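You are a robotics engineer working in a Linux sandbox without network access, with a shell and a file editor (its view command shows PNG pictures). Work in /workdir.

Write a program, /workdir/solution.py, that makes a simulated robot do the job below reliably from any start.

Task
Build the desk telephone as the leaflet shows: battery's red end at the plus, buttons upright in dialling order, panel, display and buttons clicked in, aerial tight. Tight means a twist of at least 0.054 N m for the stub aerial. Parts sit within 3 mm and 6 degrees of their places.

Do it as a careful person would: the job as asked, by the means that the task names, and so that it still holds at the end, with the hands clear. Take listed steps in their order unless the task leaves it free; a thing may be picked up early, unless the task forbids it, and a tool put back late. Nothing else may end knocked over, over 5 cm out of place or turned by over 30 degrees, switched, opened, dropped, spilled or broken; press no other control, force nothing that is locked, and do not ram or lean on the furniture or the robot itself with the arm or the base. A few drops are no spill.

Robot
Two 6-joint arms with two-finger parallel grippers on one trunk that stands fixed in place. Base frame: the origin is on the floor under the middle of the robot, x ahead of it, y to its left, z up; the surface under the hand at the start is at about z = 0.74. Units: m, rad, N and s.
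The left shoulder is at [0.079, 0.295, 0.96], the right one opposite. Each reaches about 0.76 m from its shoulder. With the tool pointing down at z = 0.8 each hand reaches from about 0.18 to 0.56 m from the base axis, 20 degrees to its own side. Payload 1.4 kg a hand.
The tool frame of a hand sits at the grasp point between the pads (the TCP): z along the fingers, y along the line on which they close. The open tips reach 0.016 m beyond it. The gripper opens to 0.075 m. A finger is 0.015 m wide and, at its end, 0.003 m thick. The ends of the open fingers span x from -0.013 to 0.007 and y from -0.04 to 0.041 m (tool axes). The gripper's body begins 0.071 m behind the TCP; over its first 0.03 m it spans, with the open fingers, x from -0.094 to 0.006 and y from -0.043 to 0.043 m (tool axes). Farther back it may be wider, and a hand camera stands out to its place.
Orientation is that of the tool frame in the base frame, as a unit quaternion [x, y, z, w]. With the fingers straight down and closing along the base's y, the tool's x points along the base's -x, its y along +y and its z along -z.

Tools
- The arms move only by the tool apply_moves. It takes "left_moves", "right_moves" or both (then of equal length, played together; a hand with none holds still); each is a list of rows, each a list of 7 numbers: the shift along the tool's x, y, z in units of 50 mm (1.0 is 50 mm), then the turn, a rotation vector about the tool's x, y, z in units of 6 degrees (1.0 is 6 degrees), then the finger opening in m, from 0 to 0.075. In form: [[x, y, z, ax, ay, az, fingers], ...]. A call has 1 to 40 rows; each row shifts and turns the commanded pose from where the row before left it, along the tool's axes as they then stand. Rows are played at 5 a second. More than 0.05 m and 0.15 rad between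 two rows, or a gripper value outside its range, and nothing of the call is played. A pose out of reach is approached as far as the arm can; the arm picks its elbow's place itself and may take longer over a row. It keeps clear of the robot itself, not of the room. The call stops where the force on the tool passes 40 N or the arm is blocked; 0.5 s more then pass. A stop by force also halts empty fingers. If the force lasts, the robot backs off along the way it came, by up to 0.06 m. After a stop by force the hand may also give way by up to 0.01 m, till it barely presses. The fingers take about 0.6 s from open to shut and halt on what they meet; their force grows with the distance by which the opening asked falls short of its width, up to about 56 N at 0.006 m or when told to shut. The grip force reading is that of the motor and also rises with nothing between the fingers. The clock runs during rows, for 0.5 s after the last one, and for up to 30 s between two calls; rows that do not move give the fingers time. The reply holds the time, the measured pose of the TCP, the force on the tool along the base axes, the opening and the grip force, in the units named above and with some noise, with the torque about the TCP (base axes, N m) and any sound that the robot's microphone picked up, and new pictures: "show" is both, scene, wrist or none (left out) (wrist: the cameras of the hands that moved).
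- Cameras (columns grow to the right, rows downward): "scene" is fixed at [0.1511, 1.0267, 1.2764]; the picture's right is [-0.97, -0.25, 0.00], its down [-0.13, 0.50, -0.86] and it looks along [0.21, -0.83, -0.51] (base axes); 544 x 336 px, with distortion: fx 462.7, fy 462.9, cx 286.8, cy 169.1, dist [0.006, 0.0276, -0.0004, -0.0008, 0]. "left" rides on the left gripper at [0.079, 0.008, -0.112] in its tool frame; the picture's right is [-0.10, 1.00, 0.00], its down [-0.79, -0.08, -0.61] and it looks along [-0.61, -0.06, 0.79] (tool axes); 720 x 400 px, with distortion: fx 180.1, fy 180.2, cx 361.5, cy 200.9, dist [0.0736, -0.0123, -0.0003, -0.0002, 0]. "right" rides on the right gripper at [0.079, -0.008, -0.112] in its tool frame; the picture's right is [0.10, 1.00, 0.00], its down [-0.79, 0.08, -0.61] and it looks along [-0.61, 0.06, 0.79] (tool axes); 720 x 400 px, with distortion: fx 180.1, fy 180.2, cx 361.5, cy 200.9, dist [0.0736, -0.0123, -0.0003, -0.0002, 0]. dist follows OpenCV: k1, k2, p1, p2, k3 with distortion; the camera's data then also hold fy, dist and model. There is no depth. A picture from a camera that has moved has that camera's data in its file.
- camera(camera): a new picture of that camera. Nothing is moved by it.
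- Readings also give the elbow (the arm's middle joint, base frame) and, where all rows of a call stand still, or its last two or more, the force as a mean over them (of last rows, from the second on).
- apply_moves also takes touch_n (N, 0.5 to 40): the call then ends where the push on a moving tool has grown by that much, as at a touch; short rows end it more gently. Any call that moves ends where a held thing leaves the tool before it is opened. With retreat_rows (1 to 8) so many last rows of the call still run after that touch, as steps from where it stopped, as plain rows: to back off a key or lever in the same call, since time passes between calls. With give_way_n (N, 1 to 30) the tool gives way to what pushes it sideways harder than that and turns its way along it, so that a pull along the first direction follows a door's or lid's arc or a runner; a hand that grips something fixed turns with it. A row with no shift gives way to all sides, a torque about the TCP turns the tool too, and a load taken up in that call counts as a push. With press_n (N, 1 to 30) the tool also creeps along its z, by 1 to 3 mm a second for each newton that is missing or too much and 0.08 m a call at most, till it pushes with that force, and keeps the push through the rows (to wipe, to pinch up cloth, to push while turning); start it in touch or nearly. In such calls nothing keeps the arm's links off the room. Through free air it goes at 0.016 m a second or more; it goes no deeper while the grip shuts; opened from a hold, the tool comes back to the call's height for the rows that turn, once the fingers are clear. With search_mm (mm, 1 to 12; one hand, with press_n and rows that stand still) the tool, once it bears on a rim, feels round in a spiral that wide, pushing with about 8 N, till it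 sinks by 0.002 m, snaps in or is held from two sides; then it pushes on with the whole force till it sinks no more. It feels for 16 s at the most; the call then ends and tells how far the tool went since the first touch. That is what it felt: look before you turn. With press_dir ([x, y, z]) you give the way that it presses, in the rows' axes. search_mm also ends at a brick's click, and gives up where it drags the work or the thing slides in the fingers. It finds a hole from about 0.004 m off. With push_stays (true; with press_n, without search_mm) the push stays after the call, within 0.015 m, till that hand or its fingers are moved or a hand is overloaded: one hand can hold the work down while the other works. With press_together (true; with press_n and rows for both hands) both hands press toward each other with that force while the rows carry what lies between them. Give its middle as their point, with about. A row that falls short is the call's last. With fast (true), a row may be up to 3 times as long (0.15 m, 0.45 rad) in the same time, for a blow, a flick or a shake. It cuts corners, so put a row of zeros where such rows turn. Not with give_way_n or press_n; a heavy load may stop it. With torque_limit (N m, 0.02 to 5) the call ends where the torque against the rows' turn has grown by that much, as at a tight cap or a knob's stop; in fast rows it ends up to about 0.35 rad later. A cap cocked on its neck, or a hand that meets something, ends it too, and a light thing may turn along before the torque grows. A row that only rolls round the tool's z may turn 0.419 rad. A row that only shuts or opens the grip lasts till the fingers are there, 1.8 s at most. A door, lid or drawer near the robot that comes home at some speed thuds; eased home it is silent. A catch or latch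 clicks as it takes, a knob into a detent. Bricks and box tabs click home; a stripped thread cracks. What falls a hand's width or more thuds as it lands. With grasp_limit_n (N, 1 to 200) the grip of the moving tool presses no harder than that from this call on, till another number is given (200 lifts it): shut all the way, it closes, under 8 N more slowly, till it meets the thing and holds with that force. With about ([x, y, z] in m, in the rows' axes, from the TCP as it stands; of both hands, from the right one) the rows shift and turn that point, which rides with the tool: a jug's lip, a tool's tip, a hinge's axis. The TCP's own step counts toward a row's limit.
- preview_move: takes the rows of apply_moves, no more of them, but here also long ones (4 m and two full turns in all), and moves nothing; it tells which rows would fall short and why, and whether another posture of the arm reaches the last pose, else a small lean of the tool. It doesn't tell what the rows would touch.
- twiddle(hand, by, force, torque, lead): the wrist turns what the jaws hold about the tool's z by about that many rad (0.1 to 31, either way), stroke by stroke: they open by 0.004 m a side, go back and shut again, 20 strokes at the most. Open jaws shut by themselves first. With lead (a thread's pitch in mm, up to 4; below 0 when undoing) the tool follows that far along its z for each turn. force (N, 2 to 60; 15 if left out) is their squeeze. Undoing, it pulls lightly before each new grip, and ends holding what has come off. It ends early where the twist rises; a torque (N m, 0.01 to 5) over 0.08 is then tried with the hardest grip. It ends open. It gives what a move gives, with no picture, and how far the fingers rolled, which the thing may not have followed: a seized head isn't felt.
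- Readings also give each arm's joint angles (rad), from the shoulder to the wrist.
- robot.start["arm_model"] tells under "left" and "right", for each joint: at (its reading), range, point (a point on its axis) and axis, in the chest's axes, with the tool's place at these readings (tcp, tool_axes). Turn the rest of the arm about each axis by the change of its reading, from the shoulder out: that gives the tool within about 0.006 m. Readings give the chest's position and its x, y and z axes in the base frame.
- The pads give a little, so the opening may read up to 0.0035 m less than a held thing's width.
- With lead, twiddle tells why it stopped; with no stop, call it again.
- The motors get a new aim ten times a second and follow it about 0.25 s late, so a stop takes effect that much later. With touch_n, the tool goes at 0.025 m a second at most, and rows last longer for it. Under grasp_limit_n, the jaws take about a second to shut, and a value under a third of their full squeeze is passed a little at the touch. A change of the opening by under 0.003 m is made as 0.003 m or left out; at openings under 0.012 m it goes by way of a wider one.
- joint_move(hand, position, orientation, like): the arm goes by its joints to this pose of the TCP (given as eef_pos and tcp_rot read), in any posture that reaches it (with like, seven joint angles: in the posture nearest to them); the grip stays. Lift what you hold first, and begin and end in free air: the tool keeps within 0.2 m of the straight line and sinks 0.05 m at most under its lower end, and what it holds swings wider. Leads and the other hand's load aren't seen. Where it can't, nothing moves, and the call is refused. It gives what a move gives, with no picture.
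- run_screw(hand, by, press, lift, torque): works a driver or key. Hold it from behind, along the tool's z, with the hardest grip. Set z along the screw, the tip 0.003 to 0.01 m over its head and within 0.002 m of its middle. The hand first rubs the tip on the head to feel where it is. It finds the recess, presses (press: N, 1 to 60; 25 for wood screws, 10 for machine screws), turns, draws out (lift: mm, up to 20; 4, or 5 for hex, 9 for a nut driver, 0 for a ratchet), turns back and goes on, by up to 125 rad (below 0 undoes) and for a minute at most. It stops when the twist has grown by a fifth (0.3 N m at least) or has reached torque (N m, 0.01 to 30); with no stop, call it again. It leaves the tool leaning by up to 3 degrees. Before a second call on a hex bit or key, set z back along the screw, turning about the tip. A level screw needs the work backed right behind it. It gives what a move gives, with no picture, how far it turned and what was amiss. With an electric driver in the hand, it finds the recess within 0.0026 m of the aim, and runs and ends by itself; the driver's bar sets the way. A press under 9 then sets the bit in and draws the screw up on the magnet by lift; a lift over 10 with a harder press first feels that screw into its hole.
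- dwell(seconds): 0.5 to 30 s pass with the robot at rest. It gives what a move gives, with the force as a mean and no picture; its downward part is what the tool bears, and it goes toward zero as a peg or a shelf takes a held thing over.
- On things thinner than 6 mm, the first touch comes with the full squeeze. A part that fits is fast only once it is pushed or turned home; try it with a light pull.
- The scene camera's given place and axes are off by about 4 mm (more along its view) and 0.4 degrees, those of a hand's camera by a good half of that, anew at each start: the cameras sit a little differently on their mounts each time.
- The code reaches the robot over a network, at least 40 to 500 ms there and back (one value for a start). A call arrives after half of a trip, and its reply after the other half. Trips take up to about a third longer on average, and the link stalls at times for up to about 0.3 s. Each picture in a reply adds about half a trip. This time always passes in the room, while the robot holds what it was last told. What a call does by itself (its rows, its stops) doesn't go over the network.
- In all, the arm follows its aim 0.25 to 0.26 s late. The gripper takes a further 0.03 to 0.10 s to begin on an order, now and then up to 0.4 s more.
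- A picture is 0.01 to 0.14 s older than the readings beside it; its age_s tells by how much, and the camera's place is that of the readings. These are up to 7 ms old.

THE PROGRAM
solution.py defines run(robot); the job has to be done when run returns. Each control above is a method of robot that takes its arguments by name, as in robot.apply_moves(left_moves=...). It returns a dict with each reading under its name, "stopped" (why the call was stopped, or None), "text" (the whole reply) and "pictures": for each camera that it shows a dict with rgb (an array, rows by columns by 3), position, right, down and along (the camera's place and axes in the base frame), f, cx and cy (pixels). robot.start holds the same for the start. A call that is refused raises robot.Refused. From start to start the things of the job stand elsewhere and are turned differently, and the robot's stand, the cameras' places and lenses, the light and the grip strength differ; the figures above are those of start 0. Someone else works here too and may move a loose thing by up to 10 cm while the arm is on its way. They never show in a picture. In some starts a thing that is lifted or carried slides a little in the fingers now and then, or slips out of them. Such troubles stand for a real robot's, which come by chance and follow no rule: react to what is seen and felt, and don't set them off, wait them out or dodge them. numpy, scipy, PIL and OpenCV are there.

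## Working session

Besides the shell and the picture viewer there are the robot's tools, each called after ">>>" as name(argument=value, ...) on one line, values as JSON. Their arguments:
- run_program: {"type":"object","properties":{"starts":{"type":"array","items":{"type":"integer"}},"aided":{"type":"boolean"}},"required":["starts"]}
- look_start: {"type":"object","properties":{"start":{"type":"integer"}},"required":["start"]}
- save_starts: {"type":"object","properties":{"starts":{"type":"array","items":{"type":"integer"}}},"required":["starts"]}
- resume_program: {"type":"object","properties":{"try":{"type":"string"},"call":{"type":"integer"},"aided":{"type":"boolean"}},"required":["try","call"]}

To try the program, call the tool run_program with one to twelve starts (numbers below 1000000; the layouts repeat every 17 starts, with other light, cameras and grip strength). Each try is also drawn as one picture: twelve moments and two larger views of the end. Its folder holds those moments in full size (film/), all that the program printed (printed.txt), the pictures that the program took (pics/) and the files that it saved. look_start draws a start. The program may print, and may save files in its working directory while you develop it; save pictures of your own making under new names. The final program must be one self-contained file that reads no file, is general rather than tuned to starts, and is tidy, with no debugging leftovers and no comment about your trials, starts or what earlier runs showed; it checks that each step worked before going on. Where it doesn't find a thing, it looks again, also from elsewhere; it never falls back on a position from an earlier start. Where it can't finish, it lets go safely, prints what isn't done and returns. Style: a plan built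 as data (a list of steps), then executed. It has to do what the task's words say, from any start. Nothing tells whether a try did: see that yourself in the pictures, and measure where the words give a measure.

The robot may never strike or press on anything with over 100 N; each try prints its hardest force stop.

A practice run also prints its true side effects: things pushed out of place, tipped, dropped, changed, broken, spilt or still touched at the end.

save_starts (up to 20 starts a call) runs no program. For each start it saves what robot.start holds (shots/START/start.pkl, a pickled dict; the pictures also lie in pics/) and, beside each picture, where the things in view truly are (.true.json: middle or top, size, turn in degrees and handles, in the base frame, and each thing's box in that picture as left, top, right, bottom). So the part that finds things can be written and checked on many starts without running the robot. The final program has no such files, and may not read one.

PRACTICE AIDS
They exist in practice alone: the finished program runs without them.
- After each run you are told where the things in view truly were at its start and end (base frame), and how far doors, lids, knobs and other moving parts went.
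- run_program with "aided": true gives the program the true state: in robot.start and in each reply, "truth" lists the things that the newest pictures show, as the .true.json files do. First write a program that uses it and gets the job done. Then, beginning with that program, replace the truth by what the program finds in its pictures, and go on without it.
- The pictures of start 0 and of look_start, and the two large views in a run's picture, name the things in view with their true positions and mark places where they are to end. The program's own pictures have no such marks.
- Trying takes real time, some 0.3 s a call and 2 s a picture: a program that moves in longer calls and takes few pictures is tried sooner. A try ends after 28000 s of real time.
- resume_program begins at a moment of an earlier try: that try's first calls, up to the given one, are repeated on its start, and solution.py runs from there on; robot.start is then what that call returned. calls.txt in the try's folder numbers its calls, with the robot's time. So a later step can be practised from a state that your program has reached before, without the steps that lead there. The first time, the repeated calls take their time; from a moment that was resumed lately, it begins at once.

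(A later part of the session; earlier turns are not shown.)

```bash
cd /workdir; cat src/j_world.py src/k_find.py
```

```text
# ---------------------------------------------------------------- what is where

BORNE_OUT = 0.38  # the share of a thing's edges that a picture shows at the least where the thing truly is


def blueness(view):
    return view.blue * 300


def laid_flat(shape, T):
    """T set down on the mat, on the side that is nearest to being the lowest."""
    axis = np.argmax(abs(T[2, :3]))
    upward = T[:3, axis] * np.sign(T[2, axis])
    if shape is AERIAL.shape and axis < 2:
        upward = unit(UP - T[2, 2] * T[:3, 2]) - np.tan(2.5 * DEG) * T[:3, 2]
    turn = rotation(unit(np.cross(upward, UP)) * angle_between(upward, UP) * DEG) @ T[:3, :3]
    middle = apply(T, shape.middle)
    return pose(np.r_[(middle - turn @ shape.middle)[:2], MAT_TOP - (shape.hull @ turn[2]).min()], turn)


class World:
    """The mat, the parts and the arms, all in a frame that is tied to the mat."""

    def __init__(self, robot):
        self.robot, self.sounds = robot, Sounds()
        self.arms = {side: Arm(robot, side, self.sounds) for side in ("left", "right")}
        self.parts = all_parts()
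        self.phone = self.parts["base"]
        self.mat = Body(MAT, shift(0.48, 0.03, MAT_TOP))
        self.fixtures = []
        self.daring = 0  # by how many steps the margins for grips are cut

    def find_mat(self, arm, picture, read):
        """Finds the mat in a hand's picture from high above."""
        view = View(picture)
        view.blocked = gripper_mask(view, read, arm.width)
        self.mat.T = shift(*-overlap(view, self.mat, spread([120, 120, 1], 0.1))[:2]) @ self.mat.T
        for _ in range(2):
            self.mat.T = shift(*(view.T - self.locate(arm, picture, read, False).T)[:2, 3]) @ self.mat.T

    def find_fingers(self, arm, views):
        """Learns how the hand's camera sits on the gripper, from pictures of the open fingers."""
        fingers = Body(gripper(round(OPEN / MM)), np.eye(4), spread(3, 0.25))
        adjust([view.from_hand(arm.mount) for view in views], [fingers], (6, 4, 3, 2, 1.5, 1))
        arm.mount = inverse(fingers.T) @ arm.mount
        arm.calibration.move_tool(fingers.T)

    def lying(self, but=()):
        """The parts that are known to lie on the table."""
        held = [arm.held for arm in self.arms.values()]
        return [part for part in self.parts.values()
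                if part.T is not None and not part.fitted and part not in held and part not in but]

    def other(self, arm):
        return self.arms["left" if arm.side == "right" else "right"]

    def join(self, part):
        """Lets a part that is home count as one with the phone."""
        part.T, part.fitted = self.phone.T @ part.seat, True
        self.phone.shape = self.phone.shape.joined(part.shape, part.seat)
        self.sounds.clear()
        if part.kind is PANEL:
            self.phone.kind = CASED

    def missing(self):
        return [part for part in self.parts.values() if part.T is None]

    def relief(self, arm, but=()):
        """What stands in an arm's way while the other one is at rest, and wherever a lost part may be."""
        columns = [apply(RESTS[self.other(arm).side], hand_points(75)[1] * 1.3) + UP] if arm else []
        for part in self.missing():
            if part.last_seen is not None:
                outline = circle(*part.last_seen[:2], 0.11 + part.shape.radius)
                columns.append(np.c_[outline, np.full(len(outline), MAT_TOP + max(0.02, part.shape.high[2]))])
        return Relief(self.mat, self.lying(but) + self.fixtures, columns)

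    def locate(self, arm, picture, read, learn=True):
        """Works out from the mat and the parts where a hand's picture was taken, and lets the arm learn from that."""
        view = View(picture)
        view.source = arm, picture, read
        tool, doubt = arm.calibration.truth(read)
        expected = view.T = tool @ arm.mount
        A = lever(tool, view.T)
        view.blocked = gripper_mask(view, tool, arm.width)
        view.blockers = self.lying() + ([Body(arm.held.shape, tool @ arm.hold)] if arm.held else [])
        view.doubt = 4 * A @ doubt @ A.T + spread(2, 0.3)
        if np.trace(doubt[3:, 3:]) > (0.5 * DEG) ** 2:
            view.T = nudge(view.T, overlap(view, self.mat, view.doubt / 2))
        adjust([view], [self.mat], (4, 3, 2), blueness, {view: expected})
        adjust([view], [self.mat], (2, 1.5, 1, 1), believed={view: expected})
        view.mat_tone = self.mat_tone(view)
        phone = self.sight_parts(view, expected)
        fitted = view.T
        if learn:
            information = np.linalg.inv(view.sure) - np.linalg.inv(view.doubt)
            unbiased = nudge(view.T, np.linalg.solve(information + np.linalg.inv(spread(100, 20)),
                                                     np.linalg.solve(view.doubt, gap(view.T, expected))))
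            arm.calibration.learn(read, unbiased @ inverse(arm.mount), A.T @ information @ A)
            view.T = arm.calibration.truth(read)[0] @ arm.mount
        if phone:
            self.phone.T, self.phone.leeway = view.T @ inverse(fitted) @ phone.T, phone.sure
        view.doubt = None
        return view

    def locate_anew(self, sources):
        """Locates earlier pictures once more, from the beginning and with the parts that are now known."""
        for arm in self.arms.values():
            arm.calibration = Calibration(arm.chain)
        return [self.locate(*source) for source in sources]

    def mat_tone(self, view):
        """The colour that the mat has in a picture."""
        points = apply(self.mat.T, grid(np.arange(-0.16, 0.17, 0.01), np.arange(-0.42, 0.43, 0.01), [0]))
        points = points[view.shows(points)]
        points = points[np.argsort(np.linalg.norm(points - view.T[:3, 3], axis=1))[:1200]][None]
        if not points.size:
            raise Trouble("the mat is not in sight")
        blue = view.sample(points, view.blue)[0]
        return np.median(view.sample(points, view.tones)[0, blue >= 0.6 * np.percentile(blue, 90)], axis=0)

    def sight_parts(self, view, expected):
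        """Fits a picture to the mat and the parts nearby at once, and notes in `view.support` how well it bears out
        those that it shows. Returns the phone as seen, or None if that doesn't show."""
        marks = {part: Body(part.shape, part.T, part.leeway) for part in self.lying()
                 if np.linalg.norm(part.middle - view.T[:3, 3]) < 0.27 + part.shape.radius}
        trial, phone = copy.copy(view), marks.get(self.phone)
        trial.blockers = [marks.get(body, body) for body in view.blockers]
        if phone:
            planar = np.diag([1.0, 1, 0, 0, 0, 1])
            phone.T = laid_flat(phone.shape, phone.T)
            phone.doubt = planar @ phone.doubt @ planar + spread(0.3, [0.15, 0.15, 0.1])
        believed = {trial: expected, **{body: body.T for body in marks.values()}}
        shifts = grid(np.arange(-3, 4), np.arange(-8, 9), [0], [0], [0], [0]) * MM
        scores = -(shifts @ np.linalg.inv(view.sure + spread(1.5, 5)) * shifts).sum(1)
        scores += sum(agreement([trial], body, shifts, 8)[0] for body in marks.values() if body is not phone)
        trial.T = nudge(trial.T, -shifts[scores.argmax()])
        if phone:
            change, gain, amount = snap([trial], phone, 7)
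            A = lever(view.T, phone.T)
            likely = change @ np.linalg.solve(phone.doubt + A @ view.sure @ A.T, change) < 12
            if amount > 60 and gain > 0.03 and (likely or gain * amount > 25):
                phone.T = nudge(phone.T, change)
                phone.doubt = phone.doubt + spread([5, 5, 0], [0, 0, 3]) * (not likely)
        supports, amounts = adjust([trial], [*marks.values(), self.mat], (2, 2, 1.5, 1, 1), believed=believed)
        view.support = {part: support for part, support, amount in zip(marks, supports, amounts)
                        if amount > (60 if part is self.phone else 16)}
        note('      seen mat %.2f' % supports[-1], (shifts[scores.argmax()][:2] / MM), 'cam', mmdeg(gap(trial.T, expected)), ' '.join('%s:%d' % (p.name.split()[-1][:4], 100 * v) for p, v in view.support.items()), phone and mmdeg(gap(phone.T, believed[phone]))[[0, 1, 5]])  #D
        view.T, view.sure = trial.T, trial.sure
        return phone if view.support.get(self.phone, 0) > BORNE_OUT else None

    def look(self, arm, free=True):
        """Takes and locates a picture, reads the buttons in it and notes which parts it does not bear out.

        Only a hand that is `free` of anything fixed learns from it.
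        """
        arm.command([], 1, show="wrist")
        if free:
            arm.mend_aim()
        view = self.locate(arm, arm.reply["pictures"][arm.side], arm.read, free)
        for part, support in view.support.items():
            part.misses = 0 if support > BORNE_OUT else part.misses + 1
            if part.kind is BUTTON and support > BORNE_OUT and part.margins[1] < 3 * CERTAIN:
                read_button(view, part)
        return view

    def on_phone(self, part):
        return (part is not self.phone and self.phone.T is not None and covered([self.phone], part.middle[None])[0]
                and apply(part.T, part.shape.hull)[:, 2].min() > MAT_TOP + 0.003)

    def resting(self, part):
        """The ways in which a part may rest about where it is believed: on the phone, on the mat, aslant on the mat's
        edge or beside it. Also returns by how much (mm) their heights are in doubt."""
        if self.on_phone(part):
            return [part.T], 1.5
        shape, T = part.shape, shift(z=part.raised) @ laid_flat(part.shape, part.T)
        middle = apply(T, shape.middle) - self.mat.T[:3, 3]
        beyond = abs(middle[:2]) - MAT.high[:2]
        outward = np.eye(3)[beyond.argmax()] * np.sign(middle)
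        reaches = (apply(T, shape.hull) - self.mat.T[:3, 3]) @ outward - MAT.high[beyond.argmax()]
        if beyond.max() < -0.008 or reaches.max() < 0.003:
            return [T], 0.4
        edge = self.mat.T[:3, 3] + middle * [1, 1, 0] - outward * beyond.max()
        slant = np.cross(UP, outward) * np.arcsin(min(0.5, MAT_THICKNESS / reaches.max()))
        aslant = pose(edge, rotation(slant)) @ shift(*-edge) @ T
        aslant = shift(*(apply(T, shape.middle) - apply(aslant, shape.middle))[:2]) @ aslant
        ways = (T, beyond.max() < 0.004), (aslant, reaches.min() < 0), (shift(z=-MAT_THICKNESS) @ T, reaches.min() > -0.004)
        return [way for way, possible in ways if possible], 2.0

    def refit(self, part, views, reach=6, as_before=False):
        """Fits a lying part to the pictures, near where it is believed and, if `as_before`, resting as it did.
        Returns how well they bear it out."""
        ways, give = ([part.T], 0.4) if as_before else self.resting(part)
        radius, fits = part.shape.radius / MM, []
        for part.T in ways:
            part.T = nudge(part.T, snap(views, part, reach + 3 * (give > 1.5))[0])
            A = lever(pose(part.middle), part.T)
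            part.doubt = A @ spread([4, 4, give], [60 * give / radius, 60 * give / radius, 200 / radius]) @ A.T
            fits.append((adjust(views, [part], (2, 2, 1.5, 1, 1))[0][0], part.T))
        (support, part.T), part.doubt = max(fits, key=lambda fit: fit[0]), None
        part.trust(1)
        return support

    def travel(self, arm, goal):
        """Takes the hand, with what it holds, over everything else to a pose in free air."""
        arm.mend_aim()
        relief, start, routes = self.relief(arm), arm.T, []
        outward = unit((start[:3, 3] + goal[:3, 3] - 2 * arm.chain.points[0]) * [1, 1, 0])
        load = apply(arm.hold, arm.held.shape.points[::4]) if arm.held else None
        lowest = min(start[2, 3], goal[2, 3])
        for inward, rise in sorted(itertools.product((0, 0.03, 0.08), (0, 0.015, 0.03, 0.05, 0.08, 0.12, 0.17)), key=sum):
            corners = np.array([start, *(shift(*-inward * outward[:2], max(0, lowest + rise - T[2, 3])) @ T
                                         for T in (start, goal)), goal])
            q, room = arm.calibration.postures(corners)
            if room[1:].min() < -0.1 or inward and corners[1:3, 0, 3].min() < 0.24:
                continue
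            legs = [np.linspace(a, b, 2 + int(abs(b - a).max() / 0.04)) for a, b in zip(q, q[1:])]
            tools = arm.calibration.model(legs[1], False)
            free = relief.clearance(arm, tools, legs[1], max(arm.opening, arm.width), False).min()
            if arm.held:
                free = min(free, relief.over("coarse", tools, load).min())
            routes.append((max(free, -0.2), legs))
            if free > 0.012:
                break
        if not routes:
            raise Trouble(f"the {arm.side} arm can't get there")
        aims = []
        for leg in max(routes, key=lambda route: route[0])[1]:
            if abs(leg[-1] - leg[0]).max() > 0.003:
                aims += spaced(arm.chain.forward(leg)) + [arm.chain.forward(leg[-1])]
        arm.command(aims + [arm.calibration.reading(goal)])


def spaced(poses):
    """Some of a close sequence of poses, the last among them, about a row apart."""
    lengths = np.cumsum([0] + [max(np.linalg.norm(step[:3]) / 0.04, np.linalg.norm(step[3:]) / 0.12)
                               for step in map(gap, poses[1:], poses)])
    marks = np.linspace(0, lengths[-1], 2 + int(lengths[-1]))[1:]
    index = np.clip(np.searchsorted(lengths, marks), 1, len(poses) - 1)
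    return [nudge(poses[k], gap(poses[k], poses[k - 1]) * (mark - lengths[k]) / (lengths[k] - lengths[k - 1]))
            for mark, k in zip(marks, index)]


# ---------------------------------------------------------------- finding parts in pictures

class Overhead:
    """Pictures laid over each other on a level plane, as maps of tints and of edges in cells of 2 mm."""

    cell = 2 * MM

    def __init__(self, views, low, high, height):
        self.low, self.size = low, np.array([fft.next_fast_len(int(n / 4)) * 4 for n in (high - low) / self.cell + 4])
        xs, ys = (low[k] + (np.arange(self.size[k] // 4) * 4 + 1.5) * self.cell for k in (0, 1))
        points = grid(xs, ys, [height]).reshape(len(xs), len(ys), 3)
        fine, coarse = tuple(self.size[::-1] * 2), tuple(self.size[::-1])
        total, weights = 0.0, 1e-3
        for view in views:
            pixels = cv2.resize(view.project(points).astype(np.float32), fine)
            clear = cv2.remap(1 - view.blocked, pixels, None, cv2.INTER_NEAREST)
            sight = view.T[:3, 3] - points
            weight = cv2.resize((0.04 * sight[..., 2] / np.linalg.norm(sight, axis=2) ** 3).astype(np.float32) ** 2, coarse)
            weight *= cv2.resize(cv2.erode(clear, np.ones((5, 5))), coarse, interpolation=cv2.INTER_NEAREST)
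            tones = cv2.remap(view.tones, pixels, None, cv2.INTER_LINEAR)
            dx, dy = (cv2.Sobel(tones, -1, *order, scale=1 / 8) for order in ((0, 1), (1, 0)))
            xx, xy, yy = (cv2.transform(product, np.ones((1, 3))) for product in (dx * dx, dx * dy, dy * dy))
            edges = np.dstack([xx - yy, 2 * xy]) / (xx + yy + 0.003)[..., None]
            edges, tones = (cv2.resize(image, coarse, interpolation=cv2.INTER_AREA) for image in (edges, tones))
            total, weights = total + np.dstack([view.tints(tones), edges]) * weight[..., None], weights + weight
        self.spectra = fft.rfft2(np.moveaxis(total / weights[..., None], 2, 0).astype(np.float32))

    def sweep(self, channel, points, weights):
        """For every cell, the weighted sum of a map at points round it."""
        kernel = np.zeros(self.size, np.float32)
        np.add.at(kernel, tuple(np.rint(-points[:, :2].T / self.cell).astype(int) % self.size[:, None]), weights)
        return self.spectra[channel] * fft.rfft2(kernel)

    def match(self, kind, side, height):
        """For every cell, how well a part lying on that side has its middle there, and the yaw at which it does."""
        centred = side @ shift(*-kind.shape.middle)
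        corners = apply(centred, kind.shape.hull)[:, :2]
        corners = corners[ConvexHull(corners).vertices]
        outline, normals = [], []
        for a, b in zip(corners, np.roll(corners, -1, axis=0)):
            count = int(round(np.linalg.norm(b - a) / MM))
            outline += [(*a + (b - a) * (k + 0.5) / count, 0) for k in range(count)]
            normals += [np.arctan2(*(b - a)[::-1]) + np.pi / 2] * count
        if kind in (BASE, PANEL):
            level = abs(kind.shape.points[:, 2] - height * MM) < MM
            outline = apply(centred, kind.shape.points[level])
            normals = np.arctan2(*kind.shape.tangents[level, 1::-1].T) + np.pi / 2
        steps = 1 if len(kind.twins) > 2 and side[2, 2] > 0.5 else int(np.pi * kind.shape.radius / 0.004) * 2
        best, yaws = np.zeros(self.size), np.zeros(self.size)
        for yaw in np.arange((steps + 1) // 2 if kind in (BUTTON, AERIAL, HANDSET, BOARD) else steps) * 360 / steps:
            turn, doubled = spin("z", yaw), 2 * (np.array(normals) + yaw * DEG)
            edges = sum(self.sweep(-2 + k, apply(turn, outline), wave(doubled) / len(outline))
                        for k, wave in enumerate((np.cos, np.sin)))
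            tints = sum(self.sweep(tint, apply(turn @ centred, points), 1 / len(points) / len(kind.paint))
                        for points, tint in kind.paint)
            score = fft.irfft2(edges, self.size) * fft.irfft2(tints, self.size) ** 2
            yaws[score > best], best = yaw, np.maximum(score, best)
        return best, yaws


def nearest(views, point, count):
    """The pictures that show a point from nearest."""
    views = [view for view in views if view.shows(point[None])[0]]
    return sorted(views, key=lambda view: np.linalg.norm(view.T[:3, 3] - point))[:count]


def painted(part, views):
    """How well the pictures show a part's tints."""
    shares = []
    for points, tint in part.kind.paint:
        points = apply(part.T, points)
        found = np.concatenate([[]] + [view.tints(view.sample(points[None], view.tones)[0])[view.shows(points), tint]
                                       for view in views])
        shares += [found.mean()] if len(found) else []
    return np.mean(shares) if shares else 0.0


def covered(bodies, points):
    """Which points lie within the outline of one of the bodies, seen from above."""
    inside = np.zeros(len(points), bool)
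    for body in bodies:
        planes = ConvexHull(apply(body.T, body.shape.hull)[:, :2]).equations
        inside |= (points[:, :2] @ planes[:, :2].T + planes[:, 2]).max(1) < 0.005
    return inside


class Finder:
    """Searches a stretch of the table, as some pictures show it, for parts that are not yet accounted for."""

    def __init__(self, world, views, middle=None, span=1.0):
        self.world, self.views = world, views
        centre = world.mat.T[:2, 3]
        middle = centre if middle is None else middle[:2]
        self.low = np.maximum(middle - span, centre - MAT.high[:2] - 0.04)
        self.high = np.minimum(middle + span, centre + MAT.high[:2] + 0.06)
        self.overheads = {}

    def overhead(self, height):
        if height not in self.overheads:
            self.overheads[height] = Overhead(self.views, self.low - 0.05, self.high + 0.05, MAT_TOP + height * MM)
        return self.overheads[height]

    def candidates(self, kind, count):
        """The places (x, y) that look most like a kind's middle, with the yaw for each of its sides."""
        scores, yaws = map(np.array, zip(*(self.overhead(height).match(kind, side, height) for side, height in kind.sides)))
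        ahead = self.low[0] - 0.05 + np.arange(scores.shape[1]) * Overhead.cell - self.world.mat.T[0, 3]
        score = scores.max(0) * (1 - 0.5 * ramp(abs(ahead), 0.18, 0.2))[:, None]
        cells = np.argwhere((score > 0.06) & (score == cv2.dilate(score, np.ones((11, 11)))))
        places = self.low - 0.05 + cells * Overhead.cell
        taken = self.world.lying() + self.world.fixtures * (kind is not BOARD)
        free = ((places > self.low) & (places < self.high)).all(1) & ~covered(taken, places)
        order = [k for k in np.argsort(-score[tuple(cells.T)]) if free[k]][:count]
        return [(places[k], yaws[:, cells[k, 0], cells[k, 1]], score[tuple(cells[k])]) for k in order]

    def examine(self, kind, place, yaws):
        """The best fit of a kind about a place, with its merit."""
        views, fits = nearest(self.views, np.r_[place, MAT_TOP + 0.01], 4), [(0.0, None)]
        for view in views:
            view.blockers = self.world.lying()
        for (side, _), yaw in zip(kind.sides, yaws):
            for turn in {BASE: (0, 90, 180, 270), BUTTON: (0, 90), PANEL: (0, 180), AERIAL: (0, 180)}.get(kind, (0,)):
                trial = Part("", kind)
                trial.T, trial.raised = flat_pose(*place, 0, yaw + turn) @ side @ shift(*-kind.shape.middle), side[2, 3]
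                fits.append((self.world.refit(trial, views, 22 if kind is BASE else 5) * painted(trial, views), trial))
        return max(fits, key=lambda fit: fit[0])

    def find(self, parts):
        """Gives the parts, which are all of one kind, the best places that are convincing."""
        kind = parts[0].kind
        candidates = self.candidates(kind, len(parts) + 3 + len(parts) // 2)
        fits = [self.examine(kind, place, yaws) for place, yaws, _ in candidates]
        note(parts[0].name, ' '.join('%.2f/%.2f' % (c[2], f[0]) for c, f in zip(candidates, fits)))  #D
        waiting = list(parts)
        fits = [(merit * likeness ** 0.3, trial) for (merit, trial), (*_, likeness) in zip(fits, candidates)]
        for merit, trial in sorted(fits, key=lambda fit: -fit[0]):
            if waiting and merit > 0.25 and not covered(self.world.lying(), trial.middle[None])[0]:
                part = waiting.pop(0)
                part.T, part.raised, part.leeway = trial.T, trial.raised, trial.leeway
```

```bash
cd /workdir; cat src/l_route.py src/m_look.py src/i_room.py src/f_calib.py
```

```text
# ---------------------------------------------------------------- choosing grips, and places to grip anew

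HOVER = 0.03
SPANS = range(30, 106, 15)
Hop = collections.namedtuple("Hop", "cost arm start grip end release")


class Stuck(Trouble):
    """No grip will do for a part as it lies."""


def effort(world, arm, relief, kind, poses, spare, seated=False):
    """For each pose of a part and each of its grips, what it costs the arm to hold it so (inf where it can't).

    The fingers are taken to stand `spare` (m) wider than the part.
    """
    tools = poses[:, None] @ kind.tools
    lean = np.degrees(np.arccos(np.clip(-tools[..., 2, 2], -1, 1)))
    steepest = 60 if kind is AERIAL and not seated else 46 if not seated else 2 if kind is AERIAL else 32
    steepest, costs = steepest + 4 * world.daring * (steepest > 2), np.full(lean.shape, np.inf)
    rise = shift(z=0.055 / (1 + world.daring) if kind is AERIAL and seated else HOVER)
    for width in np.unique(kind.widths):
        index = np.nonzero((lean < steepest) & (abs(tools[..., 2, 1]) < 0.4) & (kind.widths == width))
        q, room = arm.calibration.postures(tools[index])
        room += 0.04 * world.daring
        index, q, room = tuple(i[room > 0.02] for i in index), q[room > 0.02], room[room > 0.02]
        if len(q):
            room = np.minimum(room, arm.calibration.postures(rise @ tools[index])[1] + 0.04 * world.daring)
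            free = relief.clearance(arm, tools[index], q, min(OPEN, width + spare)) + 0.0015 * world.daring
            cost = ((1.0 if seated else 0.4) * (lean[index] / 40) ** 2 + 8 * np.maximum(0, 0.25 - room) ** 2
                    + 0.3 * np.maximum(0, 1 - free / 0.004) + kind.costs[index[1]])
            costs[index] = np.where((room > 0.0) & (free > (-0.001 if seated else 0.0005)), cost, np.inf)
    return costs


def free_places(world, relief, part):
    """Poses on the mat where the part can be set down: as it lies now, or on a side that is nearer to upright."""
    shape = part.shape
    now = laid_flat(shape, part.T)
    sides = [laid_flat(shape, T) for T in (np.eye(4), spin("x", 90), spin("x", -90))]
    sides = [now] * int(now[2, 2] < 0.5) + sides[:3 if now[2, 2] < -0.5 else 1]
    step, turn = (0.025, 20) if part.kind in (BUTTON, AERIAL, SPEAKER) else (0.015, 15)
    spots = grid(np.arange(-0.15, 0.1, step), np.arange(-0.405, 0.41, step)) + world.mat.T[:2, 3]
    turns = np.array([spin("z", yaw) for yaw in range(0, 360, turn)])
    poses = (np.array([shift(x, y, MAT_TOP) for x, y in spots])[:, None] @ turns).reshape(-1, 4, 4)
    places = []
    for side in sides:
        side = shift(*-apply(side, shape.middle)[:2]) @ side
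        outline = apply(side, grid(*(np.linspace(a, b, 2 + int((b - a) / 0.02)) for a, b in zip(shape.low, shape.high))))
        outline = np.unique(np.round(outline * [1, 1, 0], 4), axis=0)
        borne = outline * (0.4 if part.kind in (BOARD, DISPLAY) else 1.0)
        corners = borne @ poses[:, :3, :3].transpose(0, 2, 1) + poses[:, None, :3, 3] - world.mat.T[:3, 3]
        on_mat = (abs(corners[..., :2]) < MAT.high[:2] + (0.006 if part is world.phone else -0.008)).all((1, 2))
        places.append(poses[on_mat & (relief.over("coarse", poses, outline) > -MM)] @ shift(z=-MAT_TOP) @ side)
    return np.concatenate(places)


def toppling(kind, costs):
    """Setting-down costs, given that a part may be let go leaning a little. Also returns the grips to pose by."""
    options = costs[:, kind.neighbours] + kind.tilts / 40
    return options.min(2), kind.neighbours[np.arange(costs.shape[1]), options.argmin(2)]


def first_hop(world, part, goal, seated=True):
    """The first of the fewest and easiest carries that bring a part to a goal.

    `start` and `end` are the part's poses before and after the carry. `release` is None if that ends at
    the goal, else the grip whose tool pose is used to set the part down.
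    """
    kind, arms = part.kind, list(world.arms.values())
    reliefs = [world.relief(arm, but=[part]) for arm in arms]
    starts, goals = part.T @ kind.twins, goal @ kind.twins

    def table(poses, spare, seated=False):
        return np.array([effort(world, arm, relief, kind, poses, spare, seated) for arm, relief in zip(arms, reliefs)])

    picking, ending = table(starts, 0.012), table(goals, 0.004, seated)
    if not np.isfinite(ending.min()):
        raise Trouble(f"no hand gets at the place for the {part.name}")
    holding, ends, releases = ending.min(1), goals[ending.argmin(1)], np.full(ending.shape[::2], -1)
    if (picking.min(1) + holding).min() > 1.8:
        places = free_places(world, world.relief(None, but=[part]), part)
        spots = places[:, :2, 3]
        detour = np.linalg.norm(spots - part.T[:2, 3], axis=1) + np.linalg.norm(spots - goal[:2, 3], axis=1)
        crowded = reliefs[0].maps["links"][reliefs[0].cells(places[:, :3, 3])] > MAT_TOP + MM
        taking = table(places, 0.012)
        setting, posed = map(np.array, zip(*(toppling(kind, costs) for costs in taking)))
        for _ in range(3):
            onward = (taking + holding[:, None]).min((0, 2))
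            if len(kind.twins) > 2:
                spot = np.unique(spots.round(3), axis=0, return_inverse=True)[1]
                onward = minimum(onward, spot, spot)
            total = setting + (onward + 1.0 + detour + 0.15 * crowded)[:, None]
            best, better = total.argmin(1), total.min(1) < holding
            holding = np.minimum(holding, total.min(1))
            ends[better] = places[best[better]]
            releases[better] = np.take_along_axis(posed, best[:, None], 1)[:, 0][better]
    total = picking + holding[:, None]
    a, twin, grip = np.unravel_index(total.argmin(), total.shape)
    if not np.isfinite(total.min()):
        raise Stuck(f"no way is open to move the {part.name}")
    return Hop(total.min(), arms[a], starts[twin], grip, ends[a, grip], releases[a, grip] if releases[a, grip] >= 0 else None)


def stroke_efforts(world, arm, relief, seats):
    """For strokes of each of the `SPANS`, each pose of the aerial's seat and each of its twins, taken clockwise: what
    it costs the arm to turn the aerial on from there."""
    poses = (seats[:, None] @ AERIAL.twins[::-1]).reshape(-1, 4, 4)
    costs = effort(world, arm, relief, AERIAL, poses, 0.018, True)[:, 0].reshape(len(seats), -1)
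    return np.array([np.max([np.roll(costs, -k, axis=1) for k in range(span // 15 + 1)], axis=0) + 45 / (span - 10)
                     for span in SPANS])


def bench_place(world):
    """The place for the base where the hands get at all the seats most easily, or None if it is best left alone."""
    phone, arms = world.phone, list(world.arms.values())
    bare = Relief(world.mat, [])
    places = np.concatenate([[phone.T], free_places(world, world.relief(None, but=[phone]), phone)])
    costs = np.min([stroke_efforts(world, arm, bare, places @ world.parts["aerial"].seat)[1:].min((0, 2))
                    for arm in arms], axis=0)
    for name in ("speaker", "battery", "board", "panel", "display", "handset",
                 "button 1", "button call", "button *", "button #"):
        part, open_ = world.parts[name], np.isfinite(costs)
        weight = 3 if part.kind is BUTTON else 1
        seats = places[open_] @ part.seat
        twins = part.kind.twins[::max(1, len(part.kind.twins) // 8)]
        efforts = np.array([[effort(world, arm, bare, part.kind, seats @ twin, 0.004, True).min(1) for twin in twins]
                            for arm in arms])
        costs[open_] += weight * efforts.min((0, 1))
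    note('bench', len(places), 'now %.2f' % costs[0], 'best', np.sort(costs)[:3])  #D
    costs[1:] += 0.7 + np.linalg.norm(places[1:, :2, 3] - phone.T[:2, 3], axis=1)
    order = np.argsort(costs)
    firsts = np.unique([round(yaw_of(T)) for T in places[order]], return_index=True)[1]
    best, board = (np.inf, 0), world.parts["board"]
    for k in order[np.sort(firsts)][:10]:
        if costs[k] >= best[0]:
            break
        try:
            cost = costs[k] + (first_hop(world, phone, places[k], False).cost if k else 0)
            phone.T = places[k]
            best = min(best, (cost + first_hop(world, board, phone.T @ board.seat).cost, k))
            note('   choice', k, places[k][:2, 3], round(yaw_of(places[k])), round(costs[k], 2), round(cost, 2), best)  #D
        except Trouble:
            continue
        finally:
            phone.T = places[0]
    k = best[1] if np.isfinite(best[0]) else order[0]
    return places[k] if k else None


# ---------------------------------------------------------------- looking round, and looking for what has gone astray

# For the right hand, and mirrored for the left: from the mat's middle ahead and sideways (m), height, yaw, pitch
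SURVEY = [(-0.06, -0.26, 0.89, 0, -10), (0.0, -0.34, 0.86, -60, 0), (0.03, -0.30, 0.85, 10, 20),
          (-0.03, -0.29, 0.85, 85, -10), (-0.09, -0.16, 0.85, -60, -15), (0.02, -0.12, 0.85, 25, 10),
          (-0.06, -0.06, 0.86, 75, -5)]
OUTLOOKS = np.array([spin("z", yaw) @ spin("y", 180 - pitch) for yaw in range(0, 360, 30) for pitch in (0, 25, 45)])
LARGE_TO_SMALL = BASE, CASED, PANEL, HANDSET, BOARD, DISPLAY, BATTERY, SPEAKER, AERIAL, BUTTON


def clear_way(world, arm):
    """Sends the other arm to its rest."""
    other = world.other(arm)
    if np.linalg.norm(other.T[:3, 3] - RESTS[other.side][:3, 3]) > 0.04:
        world.travel(other, RESTS[other.side])


def viewpoint(world, arm, ahead, sideways, height, yaw, pitch):
    """The tool's pose for a look at the mat, drawn toward the shoulder as far as the reach demands."""
    wanted = flat_pose(*(world.mat.T[:2, 3] + [ahead, sideways]), height, yaw) @ spin("y", 180 - pitch)
    homeward = np.r_[0.33, arm.chain.points[0, 1], height] - wanted[:3, 3]
    poses = np.array([shift(*share * homeward) @ wanted for share in np.linspace(0, 1, 21)])
    q, room = arm.calibration.postures(poses)
    free = world.relief(arm).clearance(arm, poses, q, OPEN, False)
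    return poses[np.argmax((room > 0.1) & (free > 0.02))]


def look_round(world, arm):
    """Pictures of an arm's half of the mat from several viewpoints, with the fingers open."""
    clear_way(world, arm)
    arm.opening, mirror, views = OPEN, -1 if arm.side == "left" else 1, []
    for ahead, sideways, height, yaw, pitch in SURVEY:
        world.travel(arm, viewpoint(world, arm, ahead, sideways * mirror, height, yaw * mirror, pitch))
        views.append(world.look(arm))
    return views


def sharpness(arm, relief, cameras, points, normals):
    """How many pixels a millimetre of each spot's surface takes up for each pose of a hand's camera (0 if hidden)."""
    sights = cameras[:, None, :3, 3] - points
    local = -sights @ cameras[:, :3, :3]
    depth = np.maximum(local[..., 2], 0.01)
    inside = (abs(local[..., 0]) < 1.45 * depth) & (abs(local[..., 1]) < 0.85 * depth)
    sharp = inside * np.maximum((unit(sights) * normals).sum(-1) - 0.2, 0) / 0.8 * 0.18 / depth
    index = np.nonzero(sharp > 0.3)
    hidden = gripper(round(OPEN / MM)).hides(arm.mount[:3, 3], apply(arm.mount, local[index]), 0.008)
    for way in (0.004, 0.012, 0.02, 0.03, 0.045) if relief else ():
        passed = (points + 0.004 * normals)[index[1]] + way * unit(sights[index])
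        hidden |= passed[:, 2] - 0.003 * (1 - normals[index[1], 2]) < relief.maps["fine"][relief.cells(passed)]
    sharp[index] *= ~hidden
    return sharp * (sharp > 0.3)


def look_at(world, points, normals=UP, weights=1.0, before=(), enough=1.0):
    """A picture that shows spots well, the first of them for sure, and not from where those `before` were taken.

    Sharper than `enough` pixels a millimetre they need not be. Returns None if no hand can take one.
    """
    normals, choices = np.broadcast_to(normals, points.shape), []
    steps = np.arange(-4, 5) * 0.03
    eyes = grid(steps, steps, MAT_TOP + np.array([0.06, 0.08, 0.11, 0.145, 0.18, 0.23])) + points[0] * [1, 1, 0]
    novelty = np.prod([np.ones(len(eyes))] + [ramp(np.linalg.norm(eyes - view.T[:3, 3], axis=1), 0.01, 0.07)
                                               for view in before], axis=0)
    for arm in world.arms.values():
        relief = world.relief(arm)
        cameras = np.tile(OUTLOOKS @ arm.mount, (len(eyes), 1, 1, 1))
        cameras[..., :3, 3] = eyes[:, None]
        cameras = cameras.reshape(-1, 4, 4)
        sharp = np.minimum(sharpness(arm, relief if normals[0, 2] < 0.5 else None, cameras, points, normals), enough)
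        scores = (sharp ** 2 * weights).sum(1) * (sharp[:, 0] > 0.55 * min(1.0, enough)) * novelty.repeat(len(OUTLOOKS))
        tools = cameras[scores > 0] @ inverse(arm.mount)
        near = arm.chain.solve(tools)[1] > -0.1
        tools, scores = tools[near], scores[scores > 0][near]
        scores *= 1 - 0.3 * np.linalg.norm(tools[:, :3, 3] - arm.T[:3, 3], axis=1) - 0.1 * (1 + tools[:, 2, 2])
        for index in np.array_split(np.argsort(-scores), len(scores) // 600 + 1) if len(scores) else ():
            q, room = arm.calibration.postures(tools[index])
            fit = index[(room > 0.08) & (relief.clearance(arm, tools[index], q, OPEN, False) > 0.012)]
            if len(fit):
                choices.append((scores[fit[0]], arm, tools[fit[0]]))
                break
    if not choices:
        return None
    _, arm, tool = max(choices, key=lambda choice: choice[0])
    clear_way(world, arm)
    arm.opening = OPEN
    world.travel(arm, tool)
    return world.look(arm)


def find_missing(world, finder):
    for kind in LARGE_TO_SMALL:
        parts = [part for part in world.missing() if part.kind is kind]
        if parts:
            finder.find(parts)


def search(world, views, middle=None, span=1.0):
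    """Looks for the missing parts in some pictures, and in further ones of the likeliest places."""
    for closer in range(4):
        finder = Finder(world, views, middle, span)
        find_missing(world, finder)
        if not world.missing() or closer == 3:
            return
        for place, *_ in finder.candidates(world.missing()[0].kind, 1 + closer)[-2:]:
            view = look_at(world, np.r_[place, MAT_TOP + 0.01][None], before=views)
            views = views + [view] * bool(view)


def seek(world):
    """Finds the parts that have gone astray: round where they last were, and else all over the table."""
    for part in world.missing():
        if part.T is None and part.last_seen is not None:
            print(f"Looking for the {part.name}.")
            spots = np.r_[[(0, 0, 0)], grid(*[(-0.09, -0.03, 0.03, 0.09)] * 2, [0])] + [*part.last_seen[:2], MAT_TOP]
            views, weights = [], np.ones(len(spots))
            for _ in range(3):
                view = look_at(world, spots, weights=weights, before=views, enough=0.8)
                if view:
                    views.append(view)
                    weights *= np.where(view.shows(spots) & ~view.hidden(spots), 0.4, 1)
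            if views:
                search(world, views, part.last_seen, 0.13)
    if world.missing():
        search(world, [view for arm in world.arms.values() for view in look_round(world, arm)])
    if world.missing():
        raise Trouble("can't find the " + ", the ".join(part.name for part in world.missing()))


def account(world):
    """Makes sure of the parts that the latest pictures have not borne out."""
    for _ in range(6):
        for part in world.lying():
            if part.misses:
                near = part.middle
                view = look_at(world, near[None], enough=1.1 if part.shape.radius < 0.05 else 0.8)
                support = world.refit(part, [view]) * painted(part, [view]) ** 0.5 if view else 0.0
                note(' check', part.name, '%.2f' % support, (part.middle - near) / MM)  #D
                part.misses = 0
                if support < 0.45:
                    part.lose(near)
        if not world.missing():
            return
        seek(world)


def study(world, name):
    """Reads the loose buttons till it is clear which one has that name and which way it lies, as far as they show."""
    views = collections.defaultdict(list)
    while True:
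        name_buttons(world)
        doubtful = [part for part in world.lying() if part.kind is BUTTON and part.margins[1] < CERTAIN]
        if world.parts[name] not in doubtful:
            return
        faces = [(part, part.T @ flip) for part in doubtful for flip in FLIPS[:1 if part.margins[0] > CERTAIN else 3:2]]
        faces = [(part, T) for part, T in faces if T[2, 2] > -0.5]
        waiting = [(part, T) for part, T in faces if len(views[part, tuple(T[:3, 2].round())]) < 2]
        if not waiting:
            return
        part, top = max(waiting, key=lambda face: (face[0].name == name, face[0].margins[0]))
        tried, tops = views[part, tuple(top[:3, 2].round())], np.array([top] + [T for _, T in faces])
        view = look_at(world, tops[:, :3, 3] + 0.017 * tops[:, :3, 2], tops[:, :3, 2], np.r_[3, np.ones(len(faces))],
                       tried, 1.4)
        note(' study', part.name, np.round(part.margins), len(doubtful), 'seen' if view else 'no view')  #D
        tried += [view] if view else [None, None]


def survey(world):
    """Finds the mat and every part on it, and learns how the arms and their cameras truly sit."""
    start = world.robot.start
    world.find_mat(world.arms["left"], start["pictures"]["left"], tool_reading(start, "left"))
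    views = []
    for arm in world.arms.values():
        views += look_round(world, arm)
        world.find_fingers(arm, views[-len(SURVEY):])
    find_missing(world, Finder(world, views))
    for part in world.lying():
        part.trust(5)
    sources, views = [view.source for view in views], None
    views = world.locate_anew(sources)
    for part in world.parts.values():
        part.lose(None)
    search(world, views)
    seek(world)
    board = world.parts["board"]
    if abs(wrap(yaw_of(board.T) + 90)) > 90:
        board.T = board.T @ spin("z", 180)
    world.fixtures = [Body(rails_shape(), board.T)] if board.raised else []
    for view in views:
        view.blockers = world.lying()
        for part in view.blockers:
            if part.kind is BUTTON:
                read_button(view, part)


# ---------------------------------------------------------------- keeping clear of things

STAND = 0.16, 0.857  # how far ahead and how high the robot's own platform reaches


class Relief:
    """How high things stand over each millimetre of the table, also with every thing grown sideways."""

    size = np.array([1100, 1500])
    growths = {"fine": 2, "coarse": 11, "links": 45}

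    def __init__(self, mat, bodies, columns=()):
        self.origin = mat.T[:2, 3] - [0.6, 0.75]
        ahead, left = np.ix_(*(self.origin[k] + np.arange(self.size[k]) * MM for k in (0, 1)))
        x, y = ahead - mat.T[0, 3], left - mat.T[1, 3]
        table = np.where((abs(x) < 0.175) & (abs(y) < 0.43), MAT_TOP, MAT_TOP - MAT_THICKNESS)
        leaflet = np.clip((x - 0.21) * 1.75, 0, 0.28) * (abs(y) < 0.22)
        wall, clutter, stand = 2.0 * (y < -0.565), 0.12 * (y > 0.58), 0.12 * ((ahead < STAND[0]) & (abs(left) < 0.44))
        heights = (table + leaflet + wall + clutter + stand).astype(np.float32)
        outlines = [apply(body.T, corners) for body in bodies for corners in body.shape.corners] + list(columns)
        for corners in sorted(outlines, key=lambda points: points[:, 2].max()):
            cv2.fillConvexPoly(heights, cv2.convexHull(np.array(self.cells(corners)[::-1], np.int32).T.copy()),
                               float(corners[:, 2].max()))
        self.maps = {name: cv2.dilate(heights, np.ones((2 * grow + 1,) * 2, np.uint8))
                     for name, grow in self.growths.items()}

    def cells(self, points):
        return tuple(np.clip(np.rint((points[..., k] - self.origin[k]) / MM), 0, self.size[k] - 1).astype(np.int32)
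                     for k in (0, 1))

    def over(self, name, poses, points):
        """For each pose, the least height of the points (given in its axes) over what is below them."""
        placed = (points.astype(np.float32) @ poses[:, :3, :3].transpose(0, 2, 1).astype(np.float32)
                  + poses[:, None, :3, 3].astype(np.float32))
        return (placed[..., 2] - self.maps[name][self.cells(placed)]).min(1)

    def links_clear(self, chain, q):
        frames, spots = chain.links(q), chain.points
        least = [self.over("links", frames[link], np.array(points)) for link, points in (
            (3, np.linspace(spots[2], spots[3], 5)), (4, [spots[3], 2 * spots[4] - chain.wrist]),
            (6, [chain.wrist, (2 * chain.wrist + chain.tool[:3, 3]) / 3]))]
        return np.min(least, axis=0) - 0.045

    def clearance(self, arm, tools, q, opening, fine=True):
        """How high each of the tool's poses keeps the arm over everything, less the margins its bulkier parts need."""
        fingers, body = hand_points(round(opening / MM))
        read = arm.chain.forward(q)
        corners = body @ read[:, :3, :3].transpose(0, 2, 1) + read[:, None, :3, 3]
        off_stand = np.linalg.norm(np.maximum(corners[..., ::2] - STAND, 0), axis=-1).min(1) - 0.02
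        return np.min([self.over("fine" if fine else "coarse", tools, fingers), self.over("coarse", tools, body) - 0.004,
                       self.links_clear(arm.chain, q), off_stand], axis=0)


# ---------------------------------------------------------------- where an arm truly is

class Calibration:
    """Learns from located pictures how an arm's true pose departs from its readings.

    Every link may sit a little askew and every joint gives under the weight beyond it. What is left
    over in the last picture is taken to hold for postures near that picture's.
    """

    noise = spread(0.6, 0.12)

    def __init__(self, chain):
        self.chain = chain
        self.pivots = np.vstack([chain.points, chain.tool[:3, 3]])
        links = [spread(15, 1.0)] + [spread(1.5, 0.25) for _ in range(5)] + [spread(4, 0.5)]
        for link, axis in zip(links, chain.axes):
            link[3:, 3:] += np.outer(axis, axis) * (2.5 * DEG) ** 2
        self.prior = block_diag(*links, np.diag(np.full(6, 0.02 ** 2)))
        self.values, self.covariance = np.zeros(len(self.prior)), self.prior
        self.sightings = []
        self.left_over = np.zeros(6), self.noise, chain.home

    def model(self, q, derive=True):
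        """The tool's poses for the postures q (n by 6), and their derivatives by the values."""
        chain = self.chain
        frames = np.array(chain.links(q)[1:])
        places = np.einsum("jnab,jb->jna", frames[..., :3, :3], chain.points) + frames[..., :3, 3]
        axes = np.einsum("jnab,jb->jna", frames[..., :3, :3], chain.axes)
        hand = frames[5, :, :3, :3] @ (chain.wrist + chain.tool[:3, 3]) / 2 + frames[5, :, :3, 3]
        loads = np.array([sum(np.einsum("na,na->n", np.cross(mass - places[j], -UP), axes[j])
                              for mass in (places[2], places[3], hand)[np.clip(j - 1, 0, 2):]) for j in range(6)])
        F, stages = np.tile(np.eye(4), (len(q), 1, 1)), []
        for j, (pivot, error) in enumerate(zip(self.pivots, self.values[:42].reshape(7, 6))):
            stages.append((F[:, :3, :3], F[:, :3, :3] @ (pivot + error[:3]) + F[:, :3, 3]))
            F = F @ pose(pivot + error[:3], rotation(error[3:])) @ shift(*-pivot)
            if j < 6:
                F = F @ turns_about(chain.axes[j], pivot, q[:, j] - chain.home[j] + self.values[42 + j] * loads[j])
        T = F @ chain.tool
        if not derive:
            return T
        J = np.zeros((len(q), 6, len(self.values)))
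        for j, (turn, place) in enumerate(stages):
            J[:, :3, 6 * j:6 * j + 3] = J[:, 3:, 6 * j + 3:6 * j + 6] = turn
            J[:, :3, 6 * j + 3:6 * j + 6] = np.cross(turn, (T[:, :3, 3] - place)[:, :, None], axis=1)
            if j < 6:
                J[:, :, 42 + j] = J[:, :, 6 * j + 3:6 * j + 6] @ chain.axes[j] * loads[j][:, None]
        return T, J

    def truth(self, read):
        """The true pose of the tool for a pose that is read, and its covariance."""
        q = self.chain.solve(read)[0]
        T, J = (item[0] for item in self.model(q[None]))
        rest, doubt, posture = self.left_over
        near = np.exp(-np.linalg.norm(q - posture) / 0.5)
        return nudge(T, near * rest), J @ self.covariance @ J.T + near ** 2 * doubt + (1.1 - near ** 2) * self.noise

    def reading(self, T):
        """The pose that is read when the tool truly is at T."""
        read = T
        for _ in range(4):
            read = read @ inverse(self.truth(read)[0]) @ T
        return read

    def postures(self, T):
        """Roughly the joint angles that take the tool to many true poses, and their room as in Chain.solve."""
        q, room = self.chain.solve(T)
        near = room > -0.35
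        if near.any():
            read = self.chain.forward(q[near]) @ np.linalg.inv(self.model(q[near], False)) @ T[near]
            q[near], room[near] = self.chain.solve(read)
        return q, room

    def move_tool(self, change):
        """Takes in that the tool lies elsewhere on the hand than the sightings so far assumed."""
        self.sightings = [(q, T @ change, weight) for q, T, weight in self.sightings]
        self.fit()

    def learn(self, read, T, information):
        """Takes in that the tool was seen at T, as surely as the information matrix says."""
        weight = np.linalg.solve(np.eye(6) + information @ self.noise, information)
        self.sightings.append((self.chain.solve(read)[0], T, (weight + weight.T) / 2))
        self.fit()

    def fit(self):
        postures, seen, weights = map(np.array, zip(*self.sightings))
        stiffness = np.linalg.inv(self.prior)
        for step in range(4):
            poses, J = self.model(postures)
            errors = np.c_[seen[:, :3, 3] - poses[:, :3, 3],
                           Rotation.from_matrix(seen[:, :3, :3] @ poses[:, :3, :3].transpose(0, 2, 1)).as_rotvec()]
            misfit = np.einsum("na,nab,nb->n", errors, weights, errors)
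            trusted = J.transpose(0, 2, 1) @ (weights / (1 + (step > 0) * misfit / 25)[:, None, None])
            if step < 3:
                self.covariance = np.linalg.inv(stiffness + (trusted @ J).sum(0))
                self.values += self.covariance @ (np.einsum("nka,na->k", trusted, errors) - stiffness @ self.values)
        gain = self.noise @ weights[-1]
        self.left_over = gain @ errors[-1], self.noise - gain @ self.noise, postures[-1]
```

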